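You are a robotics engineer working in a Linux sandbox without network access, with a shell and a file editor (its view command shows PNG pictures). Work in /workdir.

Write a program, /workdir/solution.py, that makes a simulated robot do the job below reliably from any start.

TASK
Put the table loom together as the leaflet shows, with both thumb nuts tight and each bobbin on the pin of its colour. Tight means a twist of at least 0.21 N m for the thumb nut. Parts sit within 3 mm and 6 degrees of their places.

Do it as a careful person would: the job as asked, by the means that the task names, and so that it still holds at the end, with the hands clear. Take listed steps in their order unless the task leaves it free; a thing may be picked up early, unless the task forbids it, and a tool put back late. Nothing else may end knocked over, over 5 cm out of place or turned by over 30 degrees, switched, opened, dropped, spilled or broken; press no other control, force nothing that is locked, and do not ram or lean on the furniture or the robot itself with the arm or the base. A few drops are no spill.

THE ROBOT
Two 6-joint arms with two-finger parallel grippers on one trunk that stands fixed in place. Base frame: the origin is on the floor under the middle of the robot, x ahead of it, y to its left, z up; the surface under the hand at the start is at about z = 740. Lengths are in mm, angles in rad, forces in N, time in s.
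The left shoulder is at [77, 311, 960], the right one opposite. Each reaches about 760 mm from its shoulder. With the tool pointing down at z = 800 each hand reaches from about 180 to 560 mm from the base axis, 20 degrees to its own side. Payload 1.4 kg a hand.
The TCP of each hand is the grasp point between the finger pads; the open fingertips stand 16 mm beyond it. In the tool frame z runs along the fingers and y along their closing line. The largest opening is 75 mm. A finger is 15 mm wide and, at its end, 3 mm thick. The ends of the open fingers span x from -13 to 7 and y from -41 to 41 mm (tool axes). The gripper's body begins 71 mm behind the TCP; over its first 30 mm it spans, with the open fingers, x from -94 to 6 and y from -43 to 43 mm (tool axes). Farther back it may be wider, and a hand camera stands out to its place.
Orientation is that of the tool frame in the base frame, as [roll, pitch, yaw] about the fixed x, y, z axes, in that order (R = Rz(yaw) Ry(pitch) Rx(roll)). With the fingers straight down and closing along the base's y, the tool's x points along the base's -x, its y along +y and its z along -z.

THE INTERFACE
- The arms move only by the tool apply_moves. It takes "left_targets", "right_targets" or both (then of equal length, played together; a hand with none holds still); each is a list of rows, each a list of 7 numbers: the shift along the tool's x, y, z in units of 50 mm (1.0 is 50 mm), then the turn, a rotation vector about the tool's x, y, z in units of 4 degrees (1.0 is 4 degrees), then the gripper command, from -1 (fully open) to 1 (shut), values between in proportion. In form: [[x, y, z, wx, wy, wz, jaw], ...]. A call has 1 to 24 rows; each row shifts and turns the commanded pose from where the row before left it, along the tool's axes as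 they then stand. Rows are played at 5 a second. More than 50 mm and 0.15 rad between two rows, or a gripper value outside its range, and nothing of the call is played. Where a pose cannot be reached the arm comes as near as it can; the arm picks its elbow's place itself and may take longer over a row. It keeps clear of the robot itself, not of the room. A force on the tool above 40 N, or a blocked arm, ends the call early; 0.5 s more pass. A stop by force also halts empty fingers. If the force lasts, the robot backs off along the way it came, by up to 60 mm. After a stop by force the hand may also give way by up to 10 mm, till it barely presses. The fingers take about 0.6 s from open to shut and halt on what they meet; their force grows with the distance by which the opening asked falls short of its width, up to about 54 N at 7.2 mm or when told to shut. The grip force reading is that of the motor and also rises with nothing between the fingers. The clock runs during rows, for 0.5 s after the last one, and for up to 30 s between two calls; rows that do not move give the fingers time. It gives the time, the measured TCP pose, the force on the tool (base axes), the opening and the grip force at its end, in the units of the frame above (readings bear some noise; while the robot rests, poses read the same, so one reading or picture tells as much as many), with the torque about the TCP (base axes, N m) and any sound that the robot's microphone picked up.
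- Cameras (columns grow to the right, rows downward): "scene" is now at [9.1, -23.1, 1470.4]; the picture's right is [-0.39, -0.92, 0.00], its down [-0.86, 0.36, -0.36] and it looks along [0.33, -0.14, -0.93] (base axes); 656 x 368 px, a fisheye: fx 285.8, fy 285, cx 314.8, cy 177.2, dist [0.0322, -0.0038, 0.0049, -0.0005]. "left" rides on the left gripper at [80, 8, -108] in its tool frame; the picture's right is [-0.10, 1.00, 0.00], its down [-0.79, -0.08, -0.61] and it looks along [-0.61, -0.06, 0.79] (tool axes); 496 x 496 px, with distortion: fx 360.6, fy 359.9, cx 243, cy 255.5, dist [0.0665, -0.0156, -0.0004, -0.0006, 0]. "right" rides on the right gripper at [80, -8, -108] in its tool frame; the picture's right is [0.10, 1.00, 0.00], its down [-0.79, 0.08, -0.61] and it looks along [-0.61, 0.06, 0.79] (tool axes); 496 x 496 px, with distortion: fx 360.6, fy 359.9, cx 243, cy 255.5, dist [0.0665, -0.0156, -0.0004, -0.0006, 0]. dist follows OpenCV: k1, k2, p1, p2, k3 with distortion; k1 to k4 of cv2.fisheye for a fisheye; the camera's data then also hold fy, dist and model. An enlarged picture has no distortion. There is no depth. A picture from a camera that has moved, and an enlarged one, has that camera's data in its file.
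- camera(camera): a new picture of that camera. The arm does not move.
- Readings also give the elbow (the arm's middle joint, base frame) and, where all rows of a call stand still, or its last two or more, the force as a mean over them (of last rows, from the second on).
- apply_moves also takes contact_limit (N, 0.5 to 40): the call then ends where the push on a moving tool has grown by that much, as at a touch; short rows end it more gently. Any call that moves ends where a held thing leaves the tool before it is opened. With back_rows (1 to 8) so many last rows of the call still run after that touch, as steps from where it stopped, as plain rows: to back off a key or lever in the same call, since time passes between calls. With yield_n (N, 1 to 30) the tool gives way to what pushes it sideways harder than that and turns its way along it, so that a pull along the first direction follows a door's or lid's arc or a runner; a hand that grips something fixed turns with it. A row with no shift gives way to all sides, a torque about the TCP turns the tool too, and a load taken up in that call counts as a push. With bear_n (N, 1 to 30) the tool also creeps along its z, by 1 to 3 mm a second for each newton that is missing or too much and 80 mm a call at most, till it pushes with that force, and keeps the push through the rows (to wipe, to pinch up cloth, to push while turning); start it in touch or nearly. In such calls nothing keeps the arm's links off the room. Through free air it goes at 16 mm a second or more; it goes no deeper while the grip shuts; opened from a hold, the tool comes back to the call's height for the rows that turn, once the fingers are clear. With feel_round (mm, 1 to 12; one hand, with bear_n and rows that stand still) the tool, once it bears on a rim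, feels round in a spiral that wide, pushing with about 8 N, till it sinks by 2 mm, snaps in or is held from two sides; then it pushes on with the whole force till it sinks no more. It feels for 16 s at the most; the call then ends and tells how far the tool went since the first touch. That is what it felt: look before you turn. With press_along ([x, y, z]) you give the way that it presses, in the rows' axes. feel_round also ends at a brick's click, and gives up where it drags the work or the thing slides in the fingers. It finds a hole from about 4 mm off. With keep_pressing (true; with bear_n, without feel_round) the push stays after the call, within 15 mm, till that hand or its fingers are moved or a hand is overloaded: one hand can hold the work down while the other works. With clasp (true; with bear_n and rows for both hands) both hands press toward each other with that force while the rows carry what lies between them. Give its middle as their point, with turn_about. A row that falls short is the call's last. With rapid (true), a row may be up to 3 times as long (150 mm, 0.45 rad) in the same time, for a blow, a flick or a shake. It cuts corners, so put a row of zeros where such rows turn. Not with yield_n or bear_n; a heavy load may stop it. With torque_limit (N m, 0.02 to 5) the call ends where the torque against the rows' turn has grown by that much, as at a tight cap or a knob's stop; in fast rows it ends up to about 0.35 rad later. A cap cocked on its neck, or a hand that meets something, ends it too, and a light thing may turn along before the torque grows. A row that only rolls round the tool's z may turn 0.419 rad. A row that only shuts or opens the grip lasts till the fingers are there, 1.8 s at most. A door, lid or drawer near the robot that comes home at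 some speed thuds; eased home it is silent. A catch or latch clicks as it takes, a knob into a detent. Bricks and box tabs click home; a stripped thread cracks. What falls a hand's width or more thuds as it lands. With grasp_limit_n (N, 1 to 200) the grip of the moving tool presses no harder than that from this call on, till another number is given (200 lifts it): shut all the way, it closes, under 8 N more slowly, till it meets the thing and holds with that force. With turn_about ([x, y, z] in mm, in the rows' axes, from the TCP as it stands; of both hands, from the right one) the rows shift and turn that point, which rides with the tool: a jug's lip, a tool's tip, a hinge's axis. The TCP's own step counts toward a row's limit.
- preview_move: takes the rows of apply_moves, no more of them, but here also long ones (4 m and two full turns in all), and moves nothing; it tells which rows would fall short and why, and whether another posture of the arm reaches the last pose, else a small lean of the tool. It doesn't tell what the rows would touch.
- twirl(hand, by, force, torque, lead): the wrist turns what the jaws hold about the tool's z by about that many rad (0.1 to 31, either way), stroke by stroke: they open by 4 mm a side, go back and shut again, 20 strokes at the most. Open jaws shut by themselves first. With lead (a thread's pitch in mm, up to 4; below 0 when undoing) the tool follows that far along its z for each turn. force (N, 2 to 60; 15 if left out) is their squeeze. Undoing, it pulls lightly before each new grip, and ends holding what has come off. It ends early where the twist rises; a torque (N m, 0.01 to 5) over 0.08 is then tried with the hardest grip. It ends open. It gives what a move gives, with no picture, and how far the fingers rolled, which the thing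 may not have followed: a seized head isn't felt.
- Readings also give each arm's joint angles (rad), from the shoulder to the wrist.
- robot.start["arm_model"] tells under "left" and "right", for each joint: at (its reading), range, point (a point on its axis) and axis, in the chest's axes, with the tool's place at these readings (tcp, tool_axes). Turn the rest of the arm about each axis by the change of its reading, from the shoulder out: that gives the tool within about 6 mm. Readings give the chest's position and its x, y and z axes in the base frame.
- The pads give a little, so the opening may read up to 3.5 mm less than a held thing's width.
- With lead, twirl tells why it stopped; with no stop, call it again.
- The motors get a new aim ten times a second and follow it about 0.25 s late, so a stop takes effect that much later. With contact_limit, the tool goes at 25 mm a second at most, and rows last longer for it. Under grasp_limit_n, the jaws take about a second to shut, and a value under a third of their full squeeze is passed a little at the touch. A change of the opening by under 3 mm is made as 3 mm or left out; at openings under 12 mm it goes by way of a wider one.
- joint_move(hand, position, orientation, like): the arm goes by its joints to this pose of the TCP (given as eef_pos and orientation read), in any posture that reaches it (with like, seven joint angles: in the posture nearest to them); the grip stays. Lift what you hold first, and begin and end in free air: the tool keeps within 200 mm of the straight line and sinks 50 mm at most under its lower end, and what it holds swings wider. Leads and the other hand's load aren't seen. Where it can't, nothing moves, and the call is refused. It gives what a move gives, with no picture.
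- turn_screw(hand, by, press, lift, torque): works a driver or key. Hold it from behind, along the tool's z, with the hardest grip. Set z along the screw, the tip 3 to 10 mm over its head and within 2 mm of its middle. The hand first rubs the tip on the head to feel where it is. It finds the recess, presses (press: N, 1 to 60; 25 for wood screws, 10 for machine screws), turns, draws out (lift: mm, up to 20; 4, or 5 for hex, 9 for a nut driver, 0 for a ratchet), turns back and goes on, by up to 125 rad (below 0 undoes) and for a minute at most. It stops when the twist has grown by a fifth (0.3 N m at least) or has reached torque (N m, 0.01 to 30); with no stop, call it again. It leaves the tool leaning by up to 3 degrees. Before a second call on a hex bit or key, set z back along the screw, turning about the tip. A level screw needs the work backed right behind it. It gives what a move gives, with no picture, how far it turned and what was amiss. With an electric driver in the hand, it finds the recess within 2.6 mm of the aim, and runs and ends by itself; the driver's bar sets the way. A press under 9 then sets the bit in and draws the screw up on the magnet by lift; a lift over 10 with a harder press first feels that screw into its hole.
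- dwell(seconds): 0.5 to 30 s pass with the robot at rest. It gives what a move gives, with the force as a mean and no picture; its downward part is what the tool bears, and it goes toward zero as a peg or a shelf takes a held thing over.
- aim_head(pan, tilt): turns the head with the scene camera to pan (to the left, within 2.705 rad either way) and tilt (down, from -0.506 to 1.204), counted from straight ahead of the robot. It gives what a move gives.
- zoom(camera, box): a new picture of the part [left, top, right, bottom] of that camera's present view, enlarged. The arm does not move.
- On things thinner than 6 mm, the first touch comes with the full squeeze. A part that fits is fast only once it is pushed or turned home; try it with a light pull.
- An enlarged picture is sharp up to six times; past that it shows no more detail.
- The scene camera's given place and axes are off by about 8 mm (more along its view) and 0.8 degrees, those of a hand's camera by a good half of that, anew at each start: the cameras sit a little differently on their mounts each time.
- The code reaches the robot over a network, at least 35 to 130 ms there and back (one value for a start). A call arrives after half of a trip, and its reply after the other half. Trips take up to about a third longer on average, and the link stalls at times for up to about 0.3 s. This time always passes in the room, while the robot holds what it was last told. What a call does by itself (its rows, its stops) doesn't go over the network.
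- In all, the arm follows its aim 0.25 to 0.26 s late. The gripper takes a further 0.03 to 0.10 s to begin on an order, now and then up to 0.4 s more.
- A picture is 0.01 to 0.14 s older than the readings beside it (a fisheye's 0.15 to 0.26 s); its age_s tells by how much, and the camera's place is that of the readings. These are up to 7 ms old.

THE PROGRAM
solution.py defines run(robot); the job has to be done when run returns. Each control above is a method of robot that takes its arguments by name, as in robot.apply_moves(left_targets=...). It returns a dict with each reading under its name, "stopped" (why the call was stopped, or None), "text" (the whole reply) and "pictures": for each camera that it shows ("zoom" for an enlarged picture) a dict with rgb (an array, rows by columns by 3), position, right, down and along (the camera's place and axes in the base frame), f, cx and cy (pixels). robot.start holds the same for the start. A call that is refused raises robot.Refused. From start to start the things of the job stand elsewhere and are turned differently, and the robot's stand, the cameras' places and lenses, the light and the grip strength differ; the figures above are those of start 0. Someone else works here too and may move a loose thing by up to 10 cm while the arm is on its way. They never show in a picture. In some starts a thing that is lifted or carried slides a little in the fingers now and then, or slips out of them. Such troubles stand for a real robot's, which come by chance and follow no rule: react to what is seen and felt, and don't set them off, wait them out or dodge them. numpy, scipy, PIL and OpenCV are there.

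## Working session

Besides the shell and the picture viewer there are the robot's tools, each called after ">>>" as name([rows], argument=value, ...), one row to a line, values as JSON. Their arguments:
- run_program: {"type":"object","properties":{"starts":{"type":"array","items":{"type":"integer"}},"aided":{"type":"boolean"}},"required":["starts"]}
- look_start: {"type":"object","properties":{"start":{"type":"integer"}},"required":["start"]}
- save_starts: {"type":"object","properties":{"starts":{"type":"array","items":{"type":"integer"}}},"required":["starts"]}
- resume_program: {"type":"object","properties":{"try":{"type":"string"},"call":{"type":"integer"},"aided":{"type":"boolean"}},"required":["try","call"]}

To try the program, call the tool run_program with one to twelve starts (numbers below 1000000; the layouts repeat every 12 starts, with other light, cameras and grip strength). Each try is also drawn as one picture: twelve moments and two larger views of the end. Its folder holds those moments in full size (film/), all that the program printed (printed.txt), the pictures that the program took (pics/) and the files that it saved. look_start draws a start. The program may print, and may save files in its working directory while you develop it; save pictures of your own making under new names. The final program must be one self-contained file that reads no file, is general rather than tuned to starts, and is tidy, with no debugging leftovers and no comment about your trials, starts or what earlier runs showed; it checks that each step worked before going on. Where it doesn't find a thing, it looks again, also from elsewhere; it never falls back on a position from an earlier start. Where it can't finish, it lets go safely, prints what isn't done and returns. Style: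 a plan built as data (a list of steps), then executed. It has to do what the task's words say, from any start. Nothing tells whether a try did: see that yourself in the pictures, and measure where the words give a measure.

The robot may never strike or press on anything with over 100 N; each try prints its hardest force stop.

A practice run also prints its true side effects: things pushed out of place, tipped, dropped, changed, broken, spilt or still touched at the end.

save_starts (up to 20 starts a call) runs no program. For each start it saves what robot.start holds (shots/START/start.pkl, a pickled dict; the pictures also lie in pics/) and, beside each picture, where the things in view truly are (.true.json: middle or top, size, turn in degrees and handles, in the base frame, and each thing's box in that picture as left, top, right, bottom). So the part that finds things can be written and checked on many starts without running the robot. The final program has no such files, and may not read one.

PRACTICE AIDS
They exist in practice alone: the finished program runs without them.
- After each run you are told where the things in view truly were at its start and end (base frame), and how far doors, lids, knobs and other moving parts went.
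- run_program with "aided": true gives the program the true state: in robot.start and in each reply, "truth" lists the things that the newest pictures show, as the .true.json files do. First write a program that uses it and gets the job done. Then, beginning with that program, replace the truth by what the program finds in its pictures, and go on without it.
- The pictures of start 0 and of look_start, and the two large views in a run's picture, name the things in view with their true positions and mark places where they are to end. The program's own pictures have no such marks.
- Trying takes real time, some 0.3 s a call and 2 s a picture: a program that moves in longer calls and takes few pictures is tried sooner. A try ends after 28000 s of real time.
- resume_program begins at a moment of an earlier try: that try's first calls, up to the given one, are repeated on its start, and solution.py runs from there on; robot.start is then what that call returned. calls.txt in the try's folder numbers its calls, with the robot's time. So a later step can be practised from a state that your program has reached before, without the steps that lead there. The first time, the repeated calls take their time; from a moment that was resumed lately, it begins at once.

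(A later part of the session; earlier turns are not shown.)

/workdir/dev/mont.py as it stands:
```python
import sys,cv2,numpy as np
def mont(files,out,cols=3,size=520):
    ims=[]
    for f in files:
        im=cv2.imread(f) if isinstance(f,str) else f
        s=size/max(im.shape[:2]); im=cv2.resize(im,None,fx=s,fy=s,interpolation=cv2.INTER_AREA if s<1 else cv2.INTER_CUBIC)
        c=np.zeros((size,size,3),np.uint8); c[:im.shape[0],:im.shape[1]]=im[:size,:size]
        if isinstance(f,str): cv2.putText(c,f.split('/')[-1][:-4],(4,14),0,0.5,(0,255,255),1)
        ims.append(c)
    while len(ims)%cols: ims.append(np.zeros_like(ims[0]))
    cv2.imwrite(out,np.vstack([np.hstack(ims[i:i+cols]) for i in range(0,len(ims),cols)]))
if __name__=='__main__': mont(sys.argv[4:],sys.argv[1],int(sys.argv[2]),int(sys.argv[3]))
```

```bash
cd /workdir && python3 dev/mont.py /tmp/m.png 2 740 runs/025_start24/ov/p044.jpg runs/025_start24/ov/p0441.jpg runs/025_start30/ov/p044.jpg runs/025_start30/ov/p0441.jpg; grep -h -A3 "STEP fit the warp" runs/025_start*/trace.txt | grep " leg " | cut -c1-220 | awk 'NR<=30'
```

```text
[123  548s]   leg 3.9 right pick [ 643. -418.  769.] lean 24 az -1 tiltY 24 spare 39 room 0.71 put [ 664. -166.  827.] lean 40 az -0 tiltY 40 spare 92 room 0.29 grip [92.  0. 10.]
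[219  858s]   leg 3.1 right pick [422. -68. 766.] lean 6 az 35 tiltY 6 spare 138 room 0.53 put [ 664. -165.  827.] lean 40 az -0 tiltY 40 spare 88 room 0.30 grip [92.  0. 10.]
[293 1077s]   leg 3.1 right pick [331.  78. 765.] lean 8 az 28 tiltY -8 spare 85 room 0.85 put [ 664. -166.  827.] lean 40 az -0 tiltY 40 spare 87 room 0.30 grip [92.  0. 10.]
[382 1315s]   leg 3.1 right pick [329.  77. 767.] lean 6 az 35 tiltY -6 spare 77 room 0.78 put [ 664. -165.  827.] lean 40 az -0 tiltY 40 spare 86 room 0.30 grip [92.  0. 10.]
[469 1557s]   leg 2.9 right pick [332.  78. 767.] lean 9 az 32 tiltY -9 spare 85 room 0.86 put [ 664. -165.  827.] lean 40 az -0 tiltY 40 spare 85 room 0.30 grip [92.  0. 10.]
[122  561s]   leg 4.1 right pick [ 659. -428.  770.] lean 24 az -1 tiltY 24 spare 27 room 0.74 put [ 677. -157.  827.] lean 40 az 1 tiltY 40 spare 86 room 0.31 grip [92.  0. 10.]
[262 1016s]   leg 3.6 right pick [ 654. -411.  770.] lean 24 az 2 tiltY 24 spare 44 room 0.79 put [ 672. -147.  827.] lean 40 az 1 tiltY 40 spare 106 room 0.31 grip [92.  0. 10.]
[335 1239s]   leg 3.2 right pick [328.  78. 768.] lean 8 az 40 tiltY -7 spare 113 room 0.98 put [ 673. -147.  827.] lean 32 az 1 tiltY 32 spare 83 room 0.29 grip [92.  0. 10.]
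[350 1279s]   leg 3.2 right pick [328.  78. 768.] lean 8 az 41 tiltY -7 spare 113 room 0.98 put [ 673. -147.  827.] lean 32 az 1 tiltY 32 spare 83 room 0.29 grip [92.  0. 10.]
[365 1319s]   leg 3.2 right pick [329.  78. 768.] lean 7 az 42 tiltY -7 spare 113 room 0.98 put [ 673. -147.  827.] lean 32 az 1 tiltY 32 spare 83 room 0.29 grip [92.  0. 10.]
[380 1356s]   leg 3.2 right pick [329.  78. 768.] lean 7 az 41 tiltY -7 spare 113 room 0.98 put [ 673. -147.  827.] lean 32 az 1 tiltY 32 spare 83 room 0.29 grip [92.  0. 10.]
[199  767s]   leg 5.2 right pick [ 649. -328.  770.] lean 33 az 14 tiltY 32 spare 44 room 0.67 put [662. -63. 826.] lean 48 az 10 tiltY 48 spare 54 room 0.30 grip [92.7  0.  10.2]
[240  888s]   leg 4.2 right pick [347.  81. 765.] lean 17 az 3 tiltY -16 spare 58 room 0.76 put [662. -63. 826.] lean 48 az 10 tiltY 48 spare 57 room 0.29 grip [92.7  0.  10.2]
[262  954s]   leg 4.0 right pick [420. -31. 764.] lean 7 az 127 tiltY -1 spare 65 room 0.52 put [664. -63. 824.] lean 48 az 10 tiltY 48 spare 56 room 0.29 grip [92.7  0.   7.7]
[295 1035s]   leg 4.0 right pick [433. -82. 764.] lean 10 az 79 tiltY 7 spare 102 room 0.68 put [664. -63. 824.] lean 48 az 10 tiltY 48 spare 57 room 0.29 grip [92.7  0.   7.7]
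[333 1148s]   leg 3.9 right pick [424. -81. 766.] lean 7 az 111 tiltY 1 spare 93 room 0.62 put [664. -63. 824.] lean 48 az 10 tiltY 48 spare 59 room 0.29 grip [92.7  0.   7.7]
[129  572s]   leg 4.3 right pick [ 644. -473.  769.] lean 24 az -1 tiltY 24 spare 23 room 0.80 put [ 663. -212.  827.] lean 32 az -0 tiltY 32 spare 72 room 0.47 grip [92.  0. 10.]
[122  533s]   leg 5.3 right pick [ 651. -458.  768.] lean 32 az 2 tiltY 32 spare 29 room 0.84 put [ 669. -205.  827.] lean 40 az 0 tiltY 40 spare 79 room 0.45 grip [92.  0. 10.]
[122  548s]   leg 5.4 right pick [ 644. -329.  770.] lean 25 az 17 tiltY 24 spare 21 room 0.64 put [666. -62. 826.] lean 48 az 11 tiltY 48 spare 55 room 0.26 grip [92.7  0.  10.2]
[166  692s]   leg 3.8 right pick [436. -79. 763.] lean 12 az 67 tiltY 10 spare 119 room 0.63 put [668. -62. 824.] lean 48 az 11 tiltY 48 spare 60 room 0.27 grip [92.7  0.   7.7]
[189  768s]   leg 3.6 right pick [405. -21. 763.] lean 9 az 86 tiltY 5 spare 101 room 0.50 put [668. -62. 824.] lean 48 az 11 tiltY 48 spare 60 room 0.27 grip [92.7  0.   7.7]
[227  883s]   leg 3.8 right pick [427. -80. 763.] lean 9 az 120 tiltY 0 spare 90 room 0.64 put [666. -62. 826.] lean 48 az 11 tiltY 48 spare 64 room 0.26 grip [92.7  0.  10.2]
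[254  964s]   leg 3.7 right pick [425. -79. 765.] lean 7 az 114 tiltY 1 spare 97 room 0.61 put [668. -62. 824.] lean 48 az 11 tiltY 48 spare 63 room 0.26 grip [92.7  0.   7.7]
[200  792s]   leg 5.7 right pick [ 656. -421.  769.] lean 32 az 1 tiltY 32 spare 15 room 0.69 put [ 663. -158.  827.] lean 40 az -0 tiltY 40 spare 48 room 0.36 grip [92.  0. 10.]
[265  964s]   leg 4.4 right pick [ 664. -159.  824.] lean 41 az 13 tiltY 40 spare 50 room 0.37 put [ 663. -158.  827.] lean 40 az -0 tiltY 40 spare 46 room 0.35 grip [92.  0. 10.]
[289 1021s]   leg 4.3 right pick [ 663. -159.  825.] lean 39 az 13 tiltY 38 spare 43 room 0.37 put [ 663. -158.  827.] lean 40 az -0 tiltY 40 spare 45 room 0.35 grip [92.  0. 10.]
[122  509s]   leg 3.6 right pick [ 655. -419.  770.] lean 24 az -3 tiltY 24 spare 44 room 0.76 put [ 669. -163.  827.] lean 32 az -0 tiltY 32 spare 73 room 0.37 grip [92.  0. 10.]
[128  580s]   leg 5.7 right pick [ 666. -425.  769.] lean 32 az 0 tiltY 32 spare 19 room 0.76 put [ 669. -165.  827.] lean 40 az 0 tiltY 40 spare 54 room 0.42 grip [92.  0. 10.]
[172  731s]   leg 3.2 right pick [432. -81. 766.] lean 7 az 28 tiltY 7 spare 120 room 0.64 put [ 669. -165.  827.] lean 40 az 0 tiltY 40 spare 64 room 0.42 grip [92.  0. 10.]
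```

View /tmp/m.png

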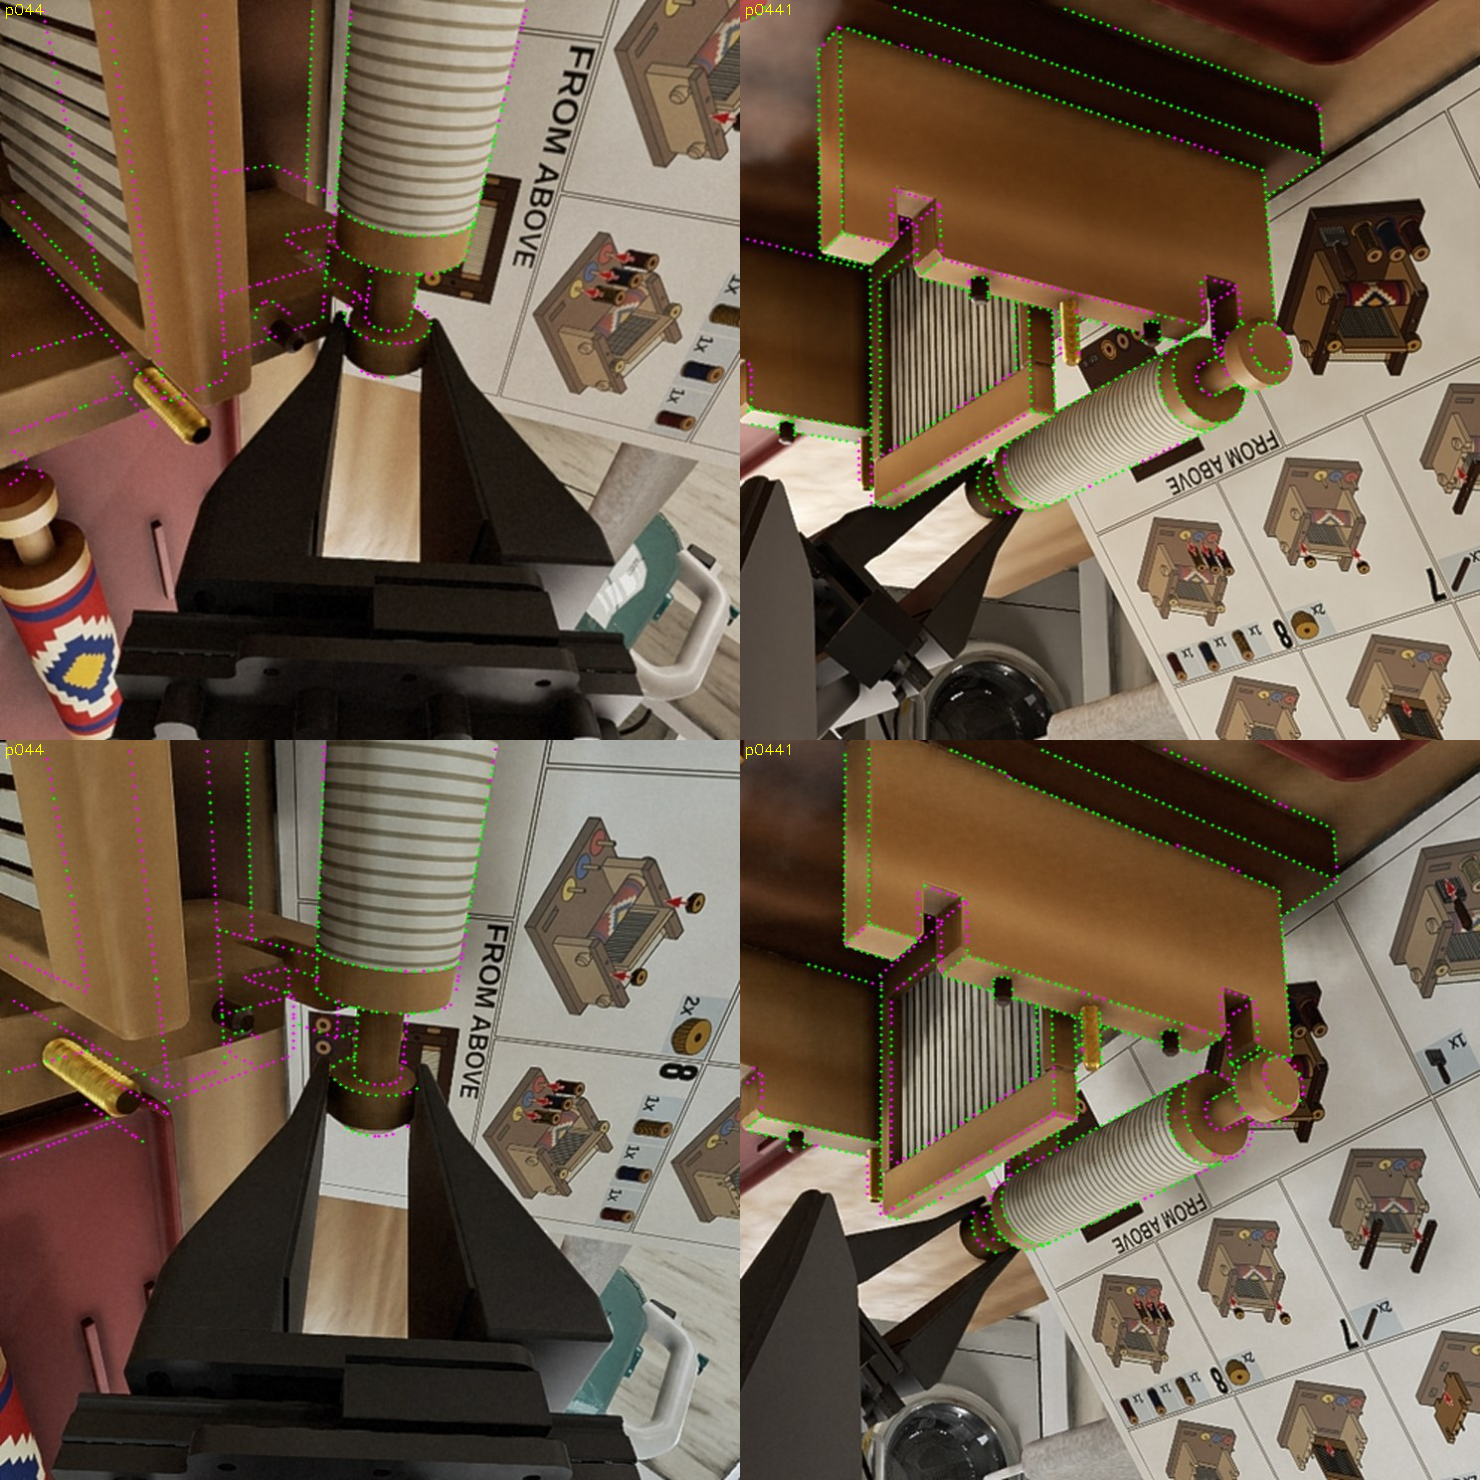

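```bash
cd /workdir && ls runs/025_start24 | head -30; sed -n 125,128p runs/025_start24/calls.txt | cut -c1-300; cat runs/025_start24/pics/$(ls runs/025_start24/pics | grep json | sed -n 80p) | cut -c1-600; du -sh runs; df -h . | tail -1; python3 dev/mont.py /tmp/m.png 3 600 runs/025_start24/ov/p038.jpg runs/025_start24/ov/p040.jpg runs/025_start24/ov/p042.jpg runs/025_start30/ov/p038.jpg runs/025_start30/ov/p040.jpg runs/025_start30/ov/p042.jpg
```

```text
calls.txt
film
film.png
ov
pano_121.jpg
pano_121.pkl
pano_14.jpg
pano_14.pkl
pano_213.jpg
pano_213.pkl
pano_291.jpg
pano_291.pkl
pano_376.jpg
pano_376.pkl
pano_463.jpg
pano_463.pkl
pano_50.jpg
pano_50.pkl
pano_83.jpg
pano_83.pkl
pics
printed.txt
solution.py
state_123.pkl
state_16.pkl
state_219.pkl
state_293.pkl
state_382.pkl
state_469.pkl
state_52.pkl
125 170.6 s apply_moves
126 172.6 s apply_moves
127 172.6 s zoom
128 175.0 s apply_moves
{"position": [32.8, 0.1, 1487.8], "right": [0.001, -1.0, 0.0], "down": [-0.8138, -0.0008, -0.5812], "along": [0.5812, 0.0006, -0.8138], "f": 1183.2, "cx": 962.9, "cy": 22.9, "age_s": 0.199}
3.1G	runs
/dev/vda        252G  4.6G   77G   6% /
```

View /tmp/m.png

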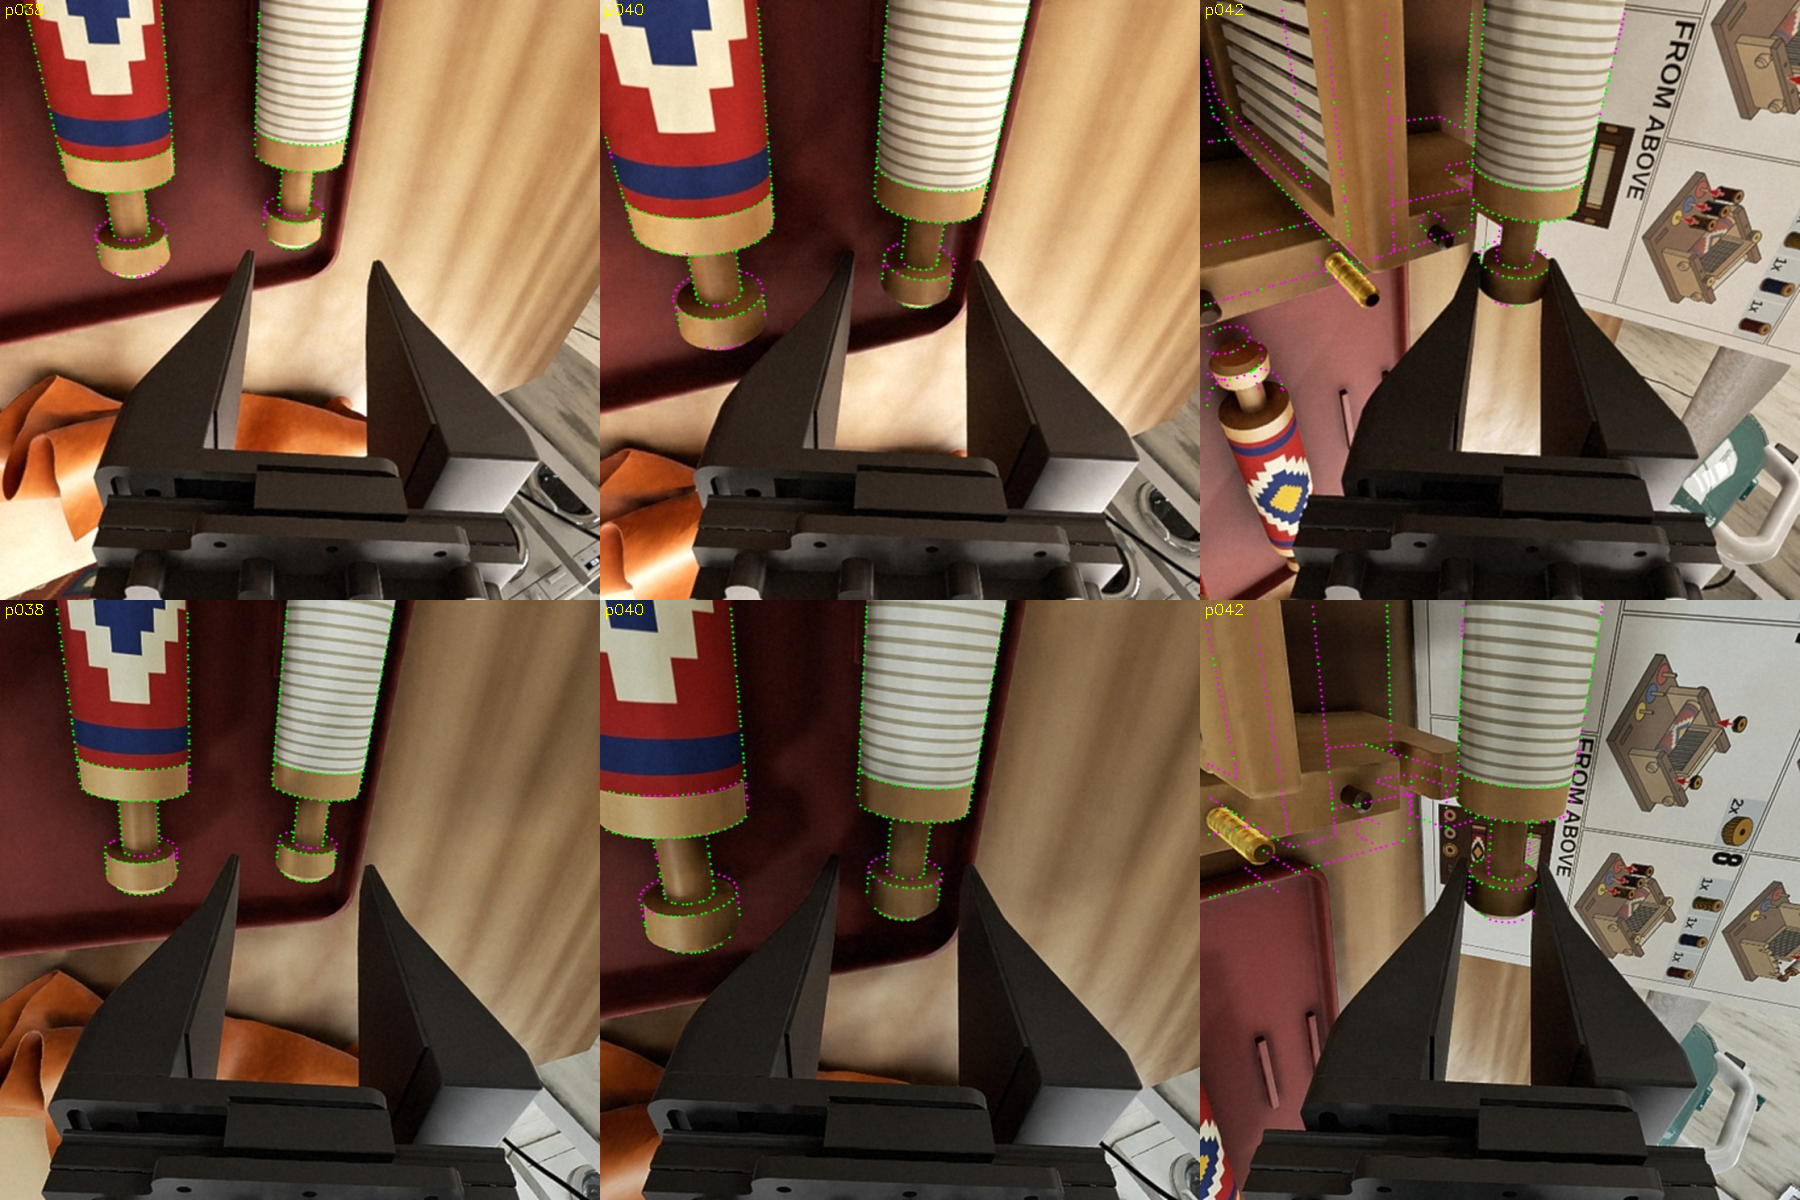

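```bash
cd /workdir && ls && wc -l src/* dev/*.py && cat src/10_geom.py src/20_shape.py
```

```text
build.py
dev
pics
runs
shots
solution.py
src
start0
   108 src/10_geom.py
   138 src/20_shape.py
   135 src/25_parts.py
   295 src/30_vision.py
   103 src/35_search.py
   203 src/40_kinematics.py
    99 src/45_grips.py
   210 src/50_arm.py
   118 src/60_bench.py
   163 src/65_survey.py
   345 src/70_builder.py
    93 src/75_nuts.py
   128 src/90_plan.py
    27 dev/calib1.py
    29 dev/e1.py
     1 dev/e10.py
    10 dev/e11.py
    23 dev/e2.py
     6 dev/e3.py
    19 dev/e4.py
    14 dev/e5.py
    34 dev/e6.py
    41 dev/e7.py
    27 dev/e8.py
     7 dev/e9.py
    29 dev/head0.py
    76 dev/hooks.py
    40 dev/kin.py
    30 dev/lib.py
    12 dev/mont.py
    20 dev/offline.py
    34 dev/shapefit.py
    12 dev/sub.py
    13 dev/sum.py
  2642 total
import itertools

import cv2
import numpy as np
from scipy.spatial import ConvexHull
from scipy.spatial.transform import Rotation

# ---------------------------------------------------------------------------
# Rigid motions (mm and rad)
# ---------------------------------------------------------------------------

DEG = np.pi / 180
EX, EY, EZ = np.eye(3)


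def unit(v):
    v = np.asarray(v, float)
    return v / np.maximum(np.linalg.norm(v, axis=-1, keepdims=True), 1e-12)


def skew(v):
    return np.array([[0, -v[2], v[1]], [v[2], 0, -v[0]], [-v[1], v[0], 0.0]])


def rot(w):
    """The matrix of a rotation vector."""
    angle = np.linalg.norm(w)
    if angle < 1e-12:
        return np.eye(3)
    k = skew(np.asarray(w) / angle)
    return np.eye(3) + np.sin(angle) * k + (1 - np.cos(angle)) * k @ k


def rotvec(r):
    """The rotation vector of a matrix."""
    v = np.array([r[2, 1] - r[1, 2], r[0, 2] - r[2, 0], r[1, 0] - r[0, 1]]) / 2
    sin, cos = np.linalg.norm(v), (np.trace(r) - 1) / 2
    if cos < -0.9:
        return Rotation.from_matrix(r).as_rotvec()
    return v * (np.arctan2(sin, cos) / sin) if sin > 1e-12 else v


def pose(p=(0, 0, 0), r=None):
    m = np.eye(4)
    m[:3, 3] = p
    if r is not None:
        m[:3, :3] = r
    return m


def flat(x, y, z, yaw=0.0):
    """An upright pose."""
    return pose((x, y, z), rot(EZ * yaw))


def inv(m):
    return pose(-m[:3, :3].T @ m[:3, 3], m[:3, :3].T)


def apply(m, points):
    return np.asarray(points, float) @ m[:3, :3].T + m[:3, 3]


def nudge(m, step):
    """A pose shifted by step[:3] and turned by step[3:] about its own origin, in its parent's axes."""
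    return pose(m[:3, 3] + step[:3], rot(step[3:]) @ m[:3, :3])


def gap(a, b):
    """The step that nudges pose a to pose b."""
    return np.r_[b[:3, 3] - a[:3, 3], rotvec(b[:3, :3] @ a[:3, :3].T)]


def distance(a, b):
    """How far two poses are apart, for a thing of the hand's size."""
    return np.linalg.norm(gap(a, b) * (1, 1, 1, 150, 150, 150))


def shifted(m, shift):
    return pose(m[:3, 3] + shift, m[:3, :3])


def raised(m, height):
    return shifted(m, EZ * height)


def turned(m, centre, w):
    """A pose turned by the rotation vector w about a point."""
    r = rot(w)
    return pose(centre + r @ (m[:3, 3] - centre), r @ m[:3, :3])


def heading(m):
    return np.arctan2(m[1, 0], m[0, 0])


def lean_of(m):
    """The angle between a pose's z axis and the vertical."""
    return np.arccos(np.clip(m[2, 2], -1, 1))


def wrap(angle, period=2 * np.pi):
    return (angle + period / 2) % period - period / 2


def spread(shift, turn):
    """A pose covariance from standard deviations in mm and degrees."""
    return np.diag(np.r_[np.ones(3) * shift, np.ones(3) * np.asarray(turn) * DEG] ** 2)


# ---------------------------------------------------------------------------
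# Shapes: edges to look for in pictures, and convex solids that hide and collide
# ---------------------------------------------------------------------------

class Shape:
    SPACING = 1.0

    def __init__(self):
        self.edges = []     # rows of: point, tangent, two face normals, way to the darker side, weight, rounding
        self.tubes = []     # rows of: point on the axis, axis, radius, slope, weight
        self.solids = []    # rows of planes: normal, offset
        self.pieces = []    # the corners of each solid
        self.paint = []     # points that show its colour

    def line(self, a, b, n1, n2=None, dark=(0, 0, 0), weight=1.0, trim=1.0, rounding=0.0):
        a, b = np.array(a, float), np.array(b, float)
        length = np.linalg.norm(b - a)
        along = (b - a) / length
        trim = min(trim, length / 3)
        for s in np.linspace(trim, length - trim, max(1, round((length - 2 * trim) / self.SPACING) + 1)):
            self.edges.append([*(a + s * along), *along, *n1, *(n1 if n2 is None else n2), *dark, weight, rounding])

    def ring(self, centre, axis, radius, n1, n2=None, dark=0, weight=1.0):
        """A circle; its face normals are given as (outward, along the axis), its darker side as outward."""
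        u = unit(np.cross(axis, EX if abs(axis[0]) < 0.9 else EY))
        v = np.cross(axis, u)
        n2 = n1 if n2 is None else n2
        for a in np.linspace(0, 2 * np.pi, round(2 * np.pi * radius / self.SPACING), endpoint=False):
            out = u * np.cos(a) + v * np.sin(a)
            self.edges.append([*(centre + radius * out), *np.cross(axis, out), *(n1[0] * out + n1[1] * axis),
                               *(n2[0] * out + n2[1] * axis), *(dark * out), weight, 0])

    def band(self, axis, heights, radius):
        """Circles of points that show the colour."""
        out = unit(np.cross(axis, EY)) * radius
        self.paint += [h * axis + rot(axis * a) @ out for h in heights for a in np.arange(16) * np.pi / 8]

    def solid(self, points):
        points = np.array(points, float)
        planes = ConvexHull(points).equations
        planes = planes[np.unique(planes.round(4), axis=0, return_index=True)[1]]
        self.solids.append(planes)
        self.pieces.append(points)

    def block(self, xs, ys, zs):
        self.solid(list(itertools.product(xs, ys, zs)))

    def prism(self, outline, half, skip=(), rounding=0.9):
        """The edges of an anticlockwise outline in (x, z), drawn out from y = -half to half."""
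        points = np.array([(x, 0, z) for x, z in outline], float)
        normals = unit(np.cross(np.roll(points, -1, 0) - points, -EY))
        for i, (a, b) in enumerate(zip(points, np.roll(points, -1, 0))):
            if i not in skip:
                for side in (-1, 1):
                    self.line(a + side * half * EY, b + side * half * EY, normals[i], side * EY, rounding=rounding)
            if i not in skip and (i - 1) % len(points) not in skip:
                outer = normals[i - 1] @ (b - a) < 0
                self.line(a - half * EY, a + half * EY, normals[i - 1], normals[i], rounding=rounding * outer)

    def pocket(self, x, y, z, half_x, half_y):
        """The rim of a dark rectangular hole in a top face."""
        for side in (-1, 1):
            self.line((x - half_x, y + side * half_y, z), (x + half_x, y + side * half_y, z), EZ, dark=-side * EY)
            self.line((x + side * half_x, y - half_y, z), (x + side * half_x, y + half_y, z), EZ, dark=-side * EX)

    def lathe(self, origin, axis, profile, rings=(), bare=(), weight=1.0):
        """A turned part from (height, radius) pairs; rings names the corners that show as edges."""
        origin = np.array(origin, float)
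        points = np.array([(profile[0][0], 0), *profile, (profile[-1][0], 0)], float)
        steps = np.diff(points, axis=0)
        normals = unit(steps * (1, -1))
        for i in rings:
            self.ring(origin + profile[i][0] * axis, axis, profile[i][1], normals[i], normals[i + 1], weight=weight)
        u = unit(np.cross(axis, EX if abs(axis[0]) < 0.9 else EY))
        round_ = [rot(axis * a) @ u for a in np.arange(12) * np.pi / 6]
        for i, ((h0, r0), (h1, r1)) in enumerate(zip(profile, profile[1:])):
            if h1 - h0 < 0.5:
                continue
            self.solid([origin + h * axis + r * out for h, r in ((h0, r0), (h1, r1)) for out in round_])
            slope = (r1 - r0) / (h1 - h0)
            for h in np.arange(h0 + 0.7, h1 - 0.6, self.SPACING) if i not in bare else ():
                self.tubes.append([*(origin + h * axis), *axis, r0 + slope * (h - h0), slope, weight])

    def finish(self):
        self.edges = np.array(self.edges, float).reshape(-1, 17)
        self.tubes = np.array(self.tubes, float).reshape(-1, 9)
        most = max(len(s) for s in self.solids)
        self.solids = np.array([np.vstack([s, np.repeat(s[:1], most - len(s), 0)]) for s in self.solids])
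        self.corners = np.vstack(self.pieces)
        self.low, self.high = self.corners.min(0), self.corners.max(0)
        self.middle = (self.low + self.high) / 2
        self.radius = np.linalg.norm(self.corners - self.middle, axis=1).max()
        return self

    def outline(self, eye):
        """Points, tangents, darker sides and weights of the edges that face an eye."""
        points, tangents, first, second, dark, weight, rounding = np.split(self.edges, [3, 6, 9, 12, 15, 16], axis=1)
        sight = unit(eye - points)
        facing = np.array([(sight * first).sum(1), (sight * second).sum(1)])
        rim = unit(np.cross(tangents, sight))
        rim *= np.sign((rim * (first + second)).sum(1, keepdims=True))
        out = np.where(facing.min(0)[:, None] > 0.1, unit(first + second), rim)
        found = [np.hstack([points + rounding * (out - first - second), tangents, dark, weight])[facing.max(0) > 0.06]]
        if len(self.tubes):
            centre, axis, radius, slope, weight = np.split(self.tubes, [3, 6, 7, 8], axis=1)
            height = ((eye - centre) * axis).sum(1, keepdims=True)
            across = eye - centre - height * axis
            cos = (radius + slope * height) / np.maximum(np.linalg.norm(across, axis=1, keepdims=True), 1e-6)
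            sin = np.sqrt(np.maximum(1 - cos ** 2, 0))
            for side in (-1, 1):
                out = cos * unit(across) + side * sin * np.cross(axis, unit(across))
                rows = np.hstack([centre + radius * out, unit(axis + slope * out), 0 * out, weight])
                found.append(rows[np.abs(cos[:, 0]) < 0.9])
        return np.split(np.vstack(found), [3, 6, 9], axis=1)

    def hides(self, eye, points, grow):
        """Which points are hidden from an eye by the solids, grown by a margin."""
        rays = points - eye
        length = np.linalg.norm(rays, axis=1)
        nearest = np.clip(rays @ (self.middle - eye) / length ** 2, 0, 1)
        near = np.linalg.norm(eye + nearest[:, None] * rays - self.middle, axis=1) < self.radius + max(grow, 0)
        hidden = np.zeros(len(points), bool)
        if near.any():
            normals = self.solids[..., :3]
            start = (normals @ eye + self.solids[..., 3] - grow)[..., None]
            rate = normals @ rays[near].T
            rate[np.abs(rate) < 1e-9] = 1e-9
            cross = -start / rate
            enter = np.where(rate < 0, cross, 0).max(1).clip(0)
            leave = np.where(rate > 0, cross, 1).min(1).clip(max=1)
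            hidden[near] = (enter < leave).any(0)
        return hidden

    def distance(self, points):
        """A lower bound of each point's distance from the solids; below zero inside."""
        return (self.solids[..., :3] @ points.T + self.solids[..., 3:]).max(1).min(0)
```

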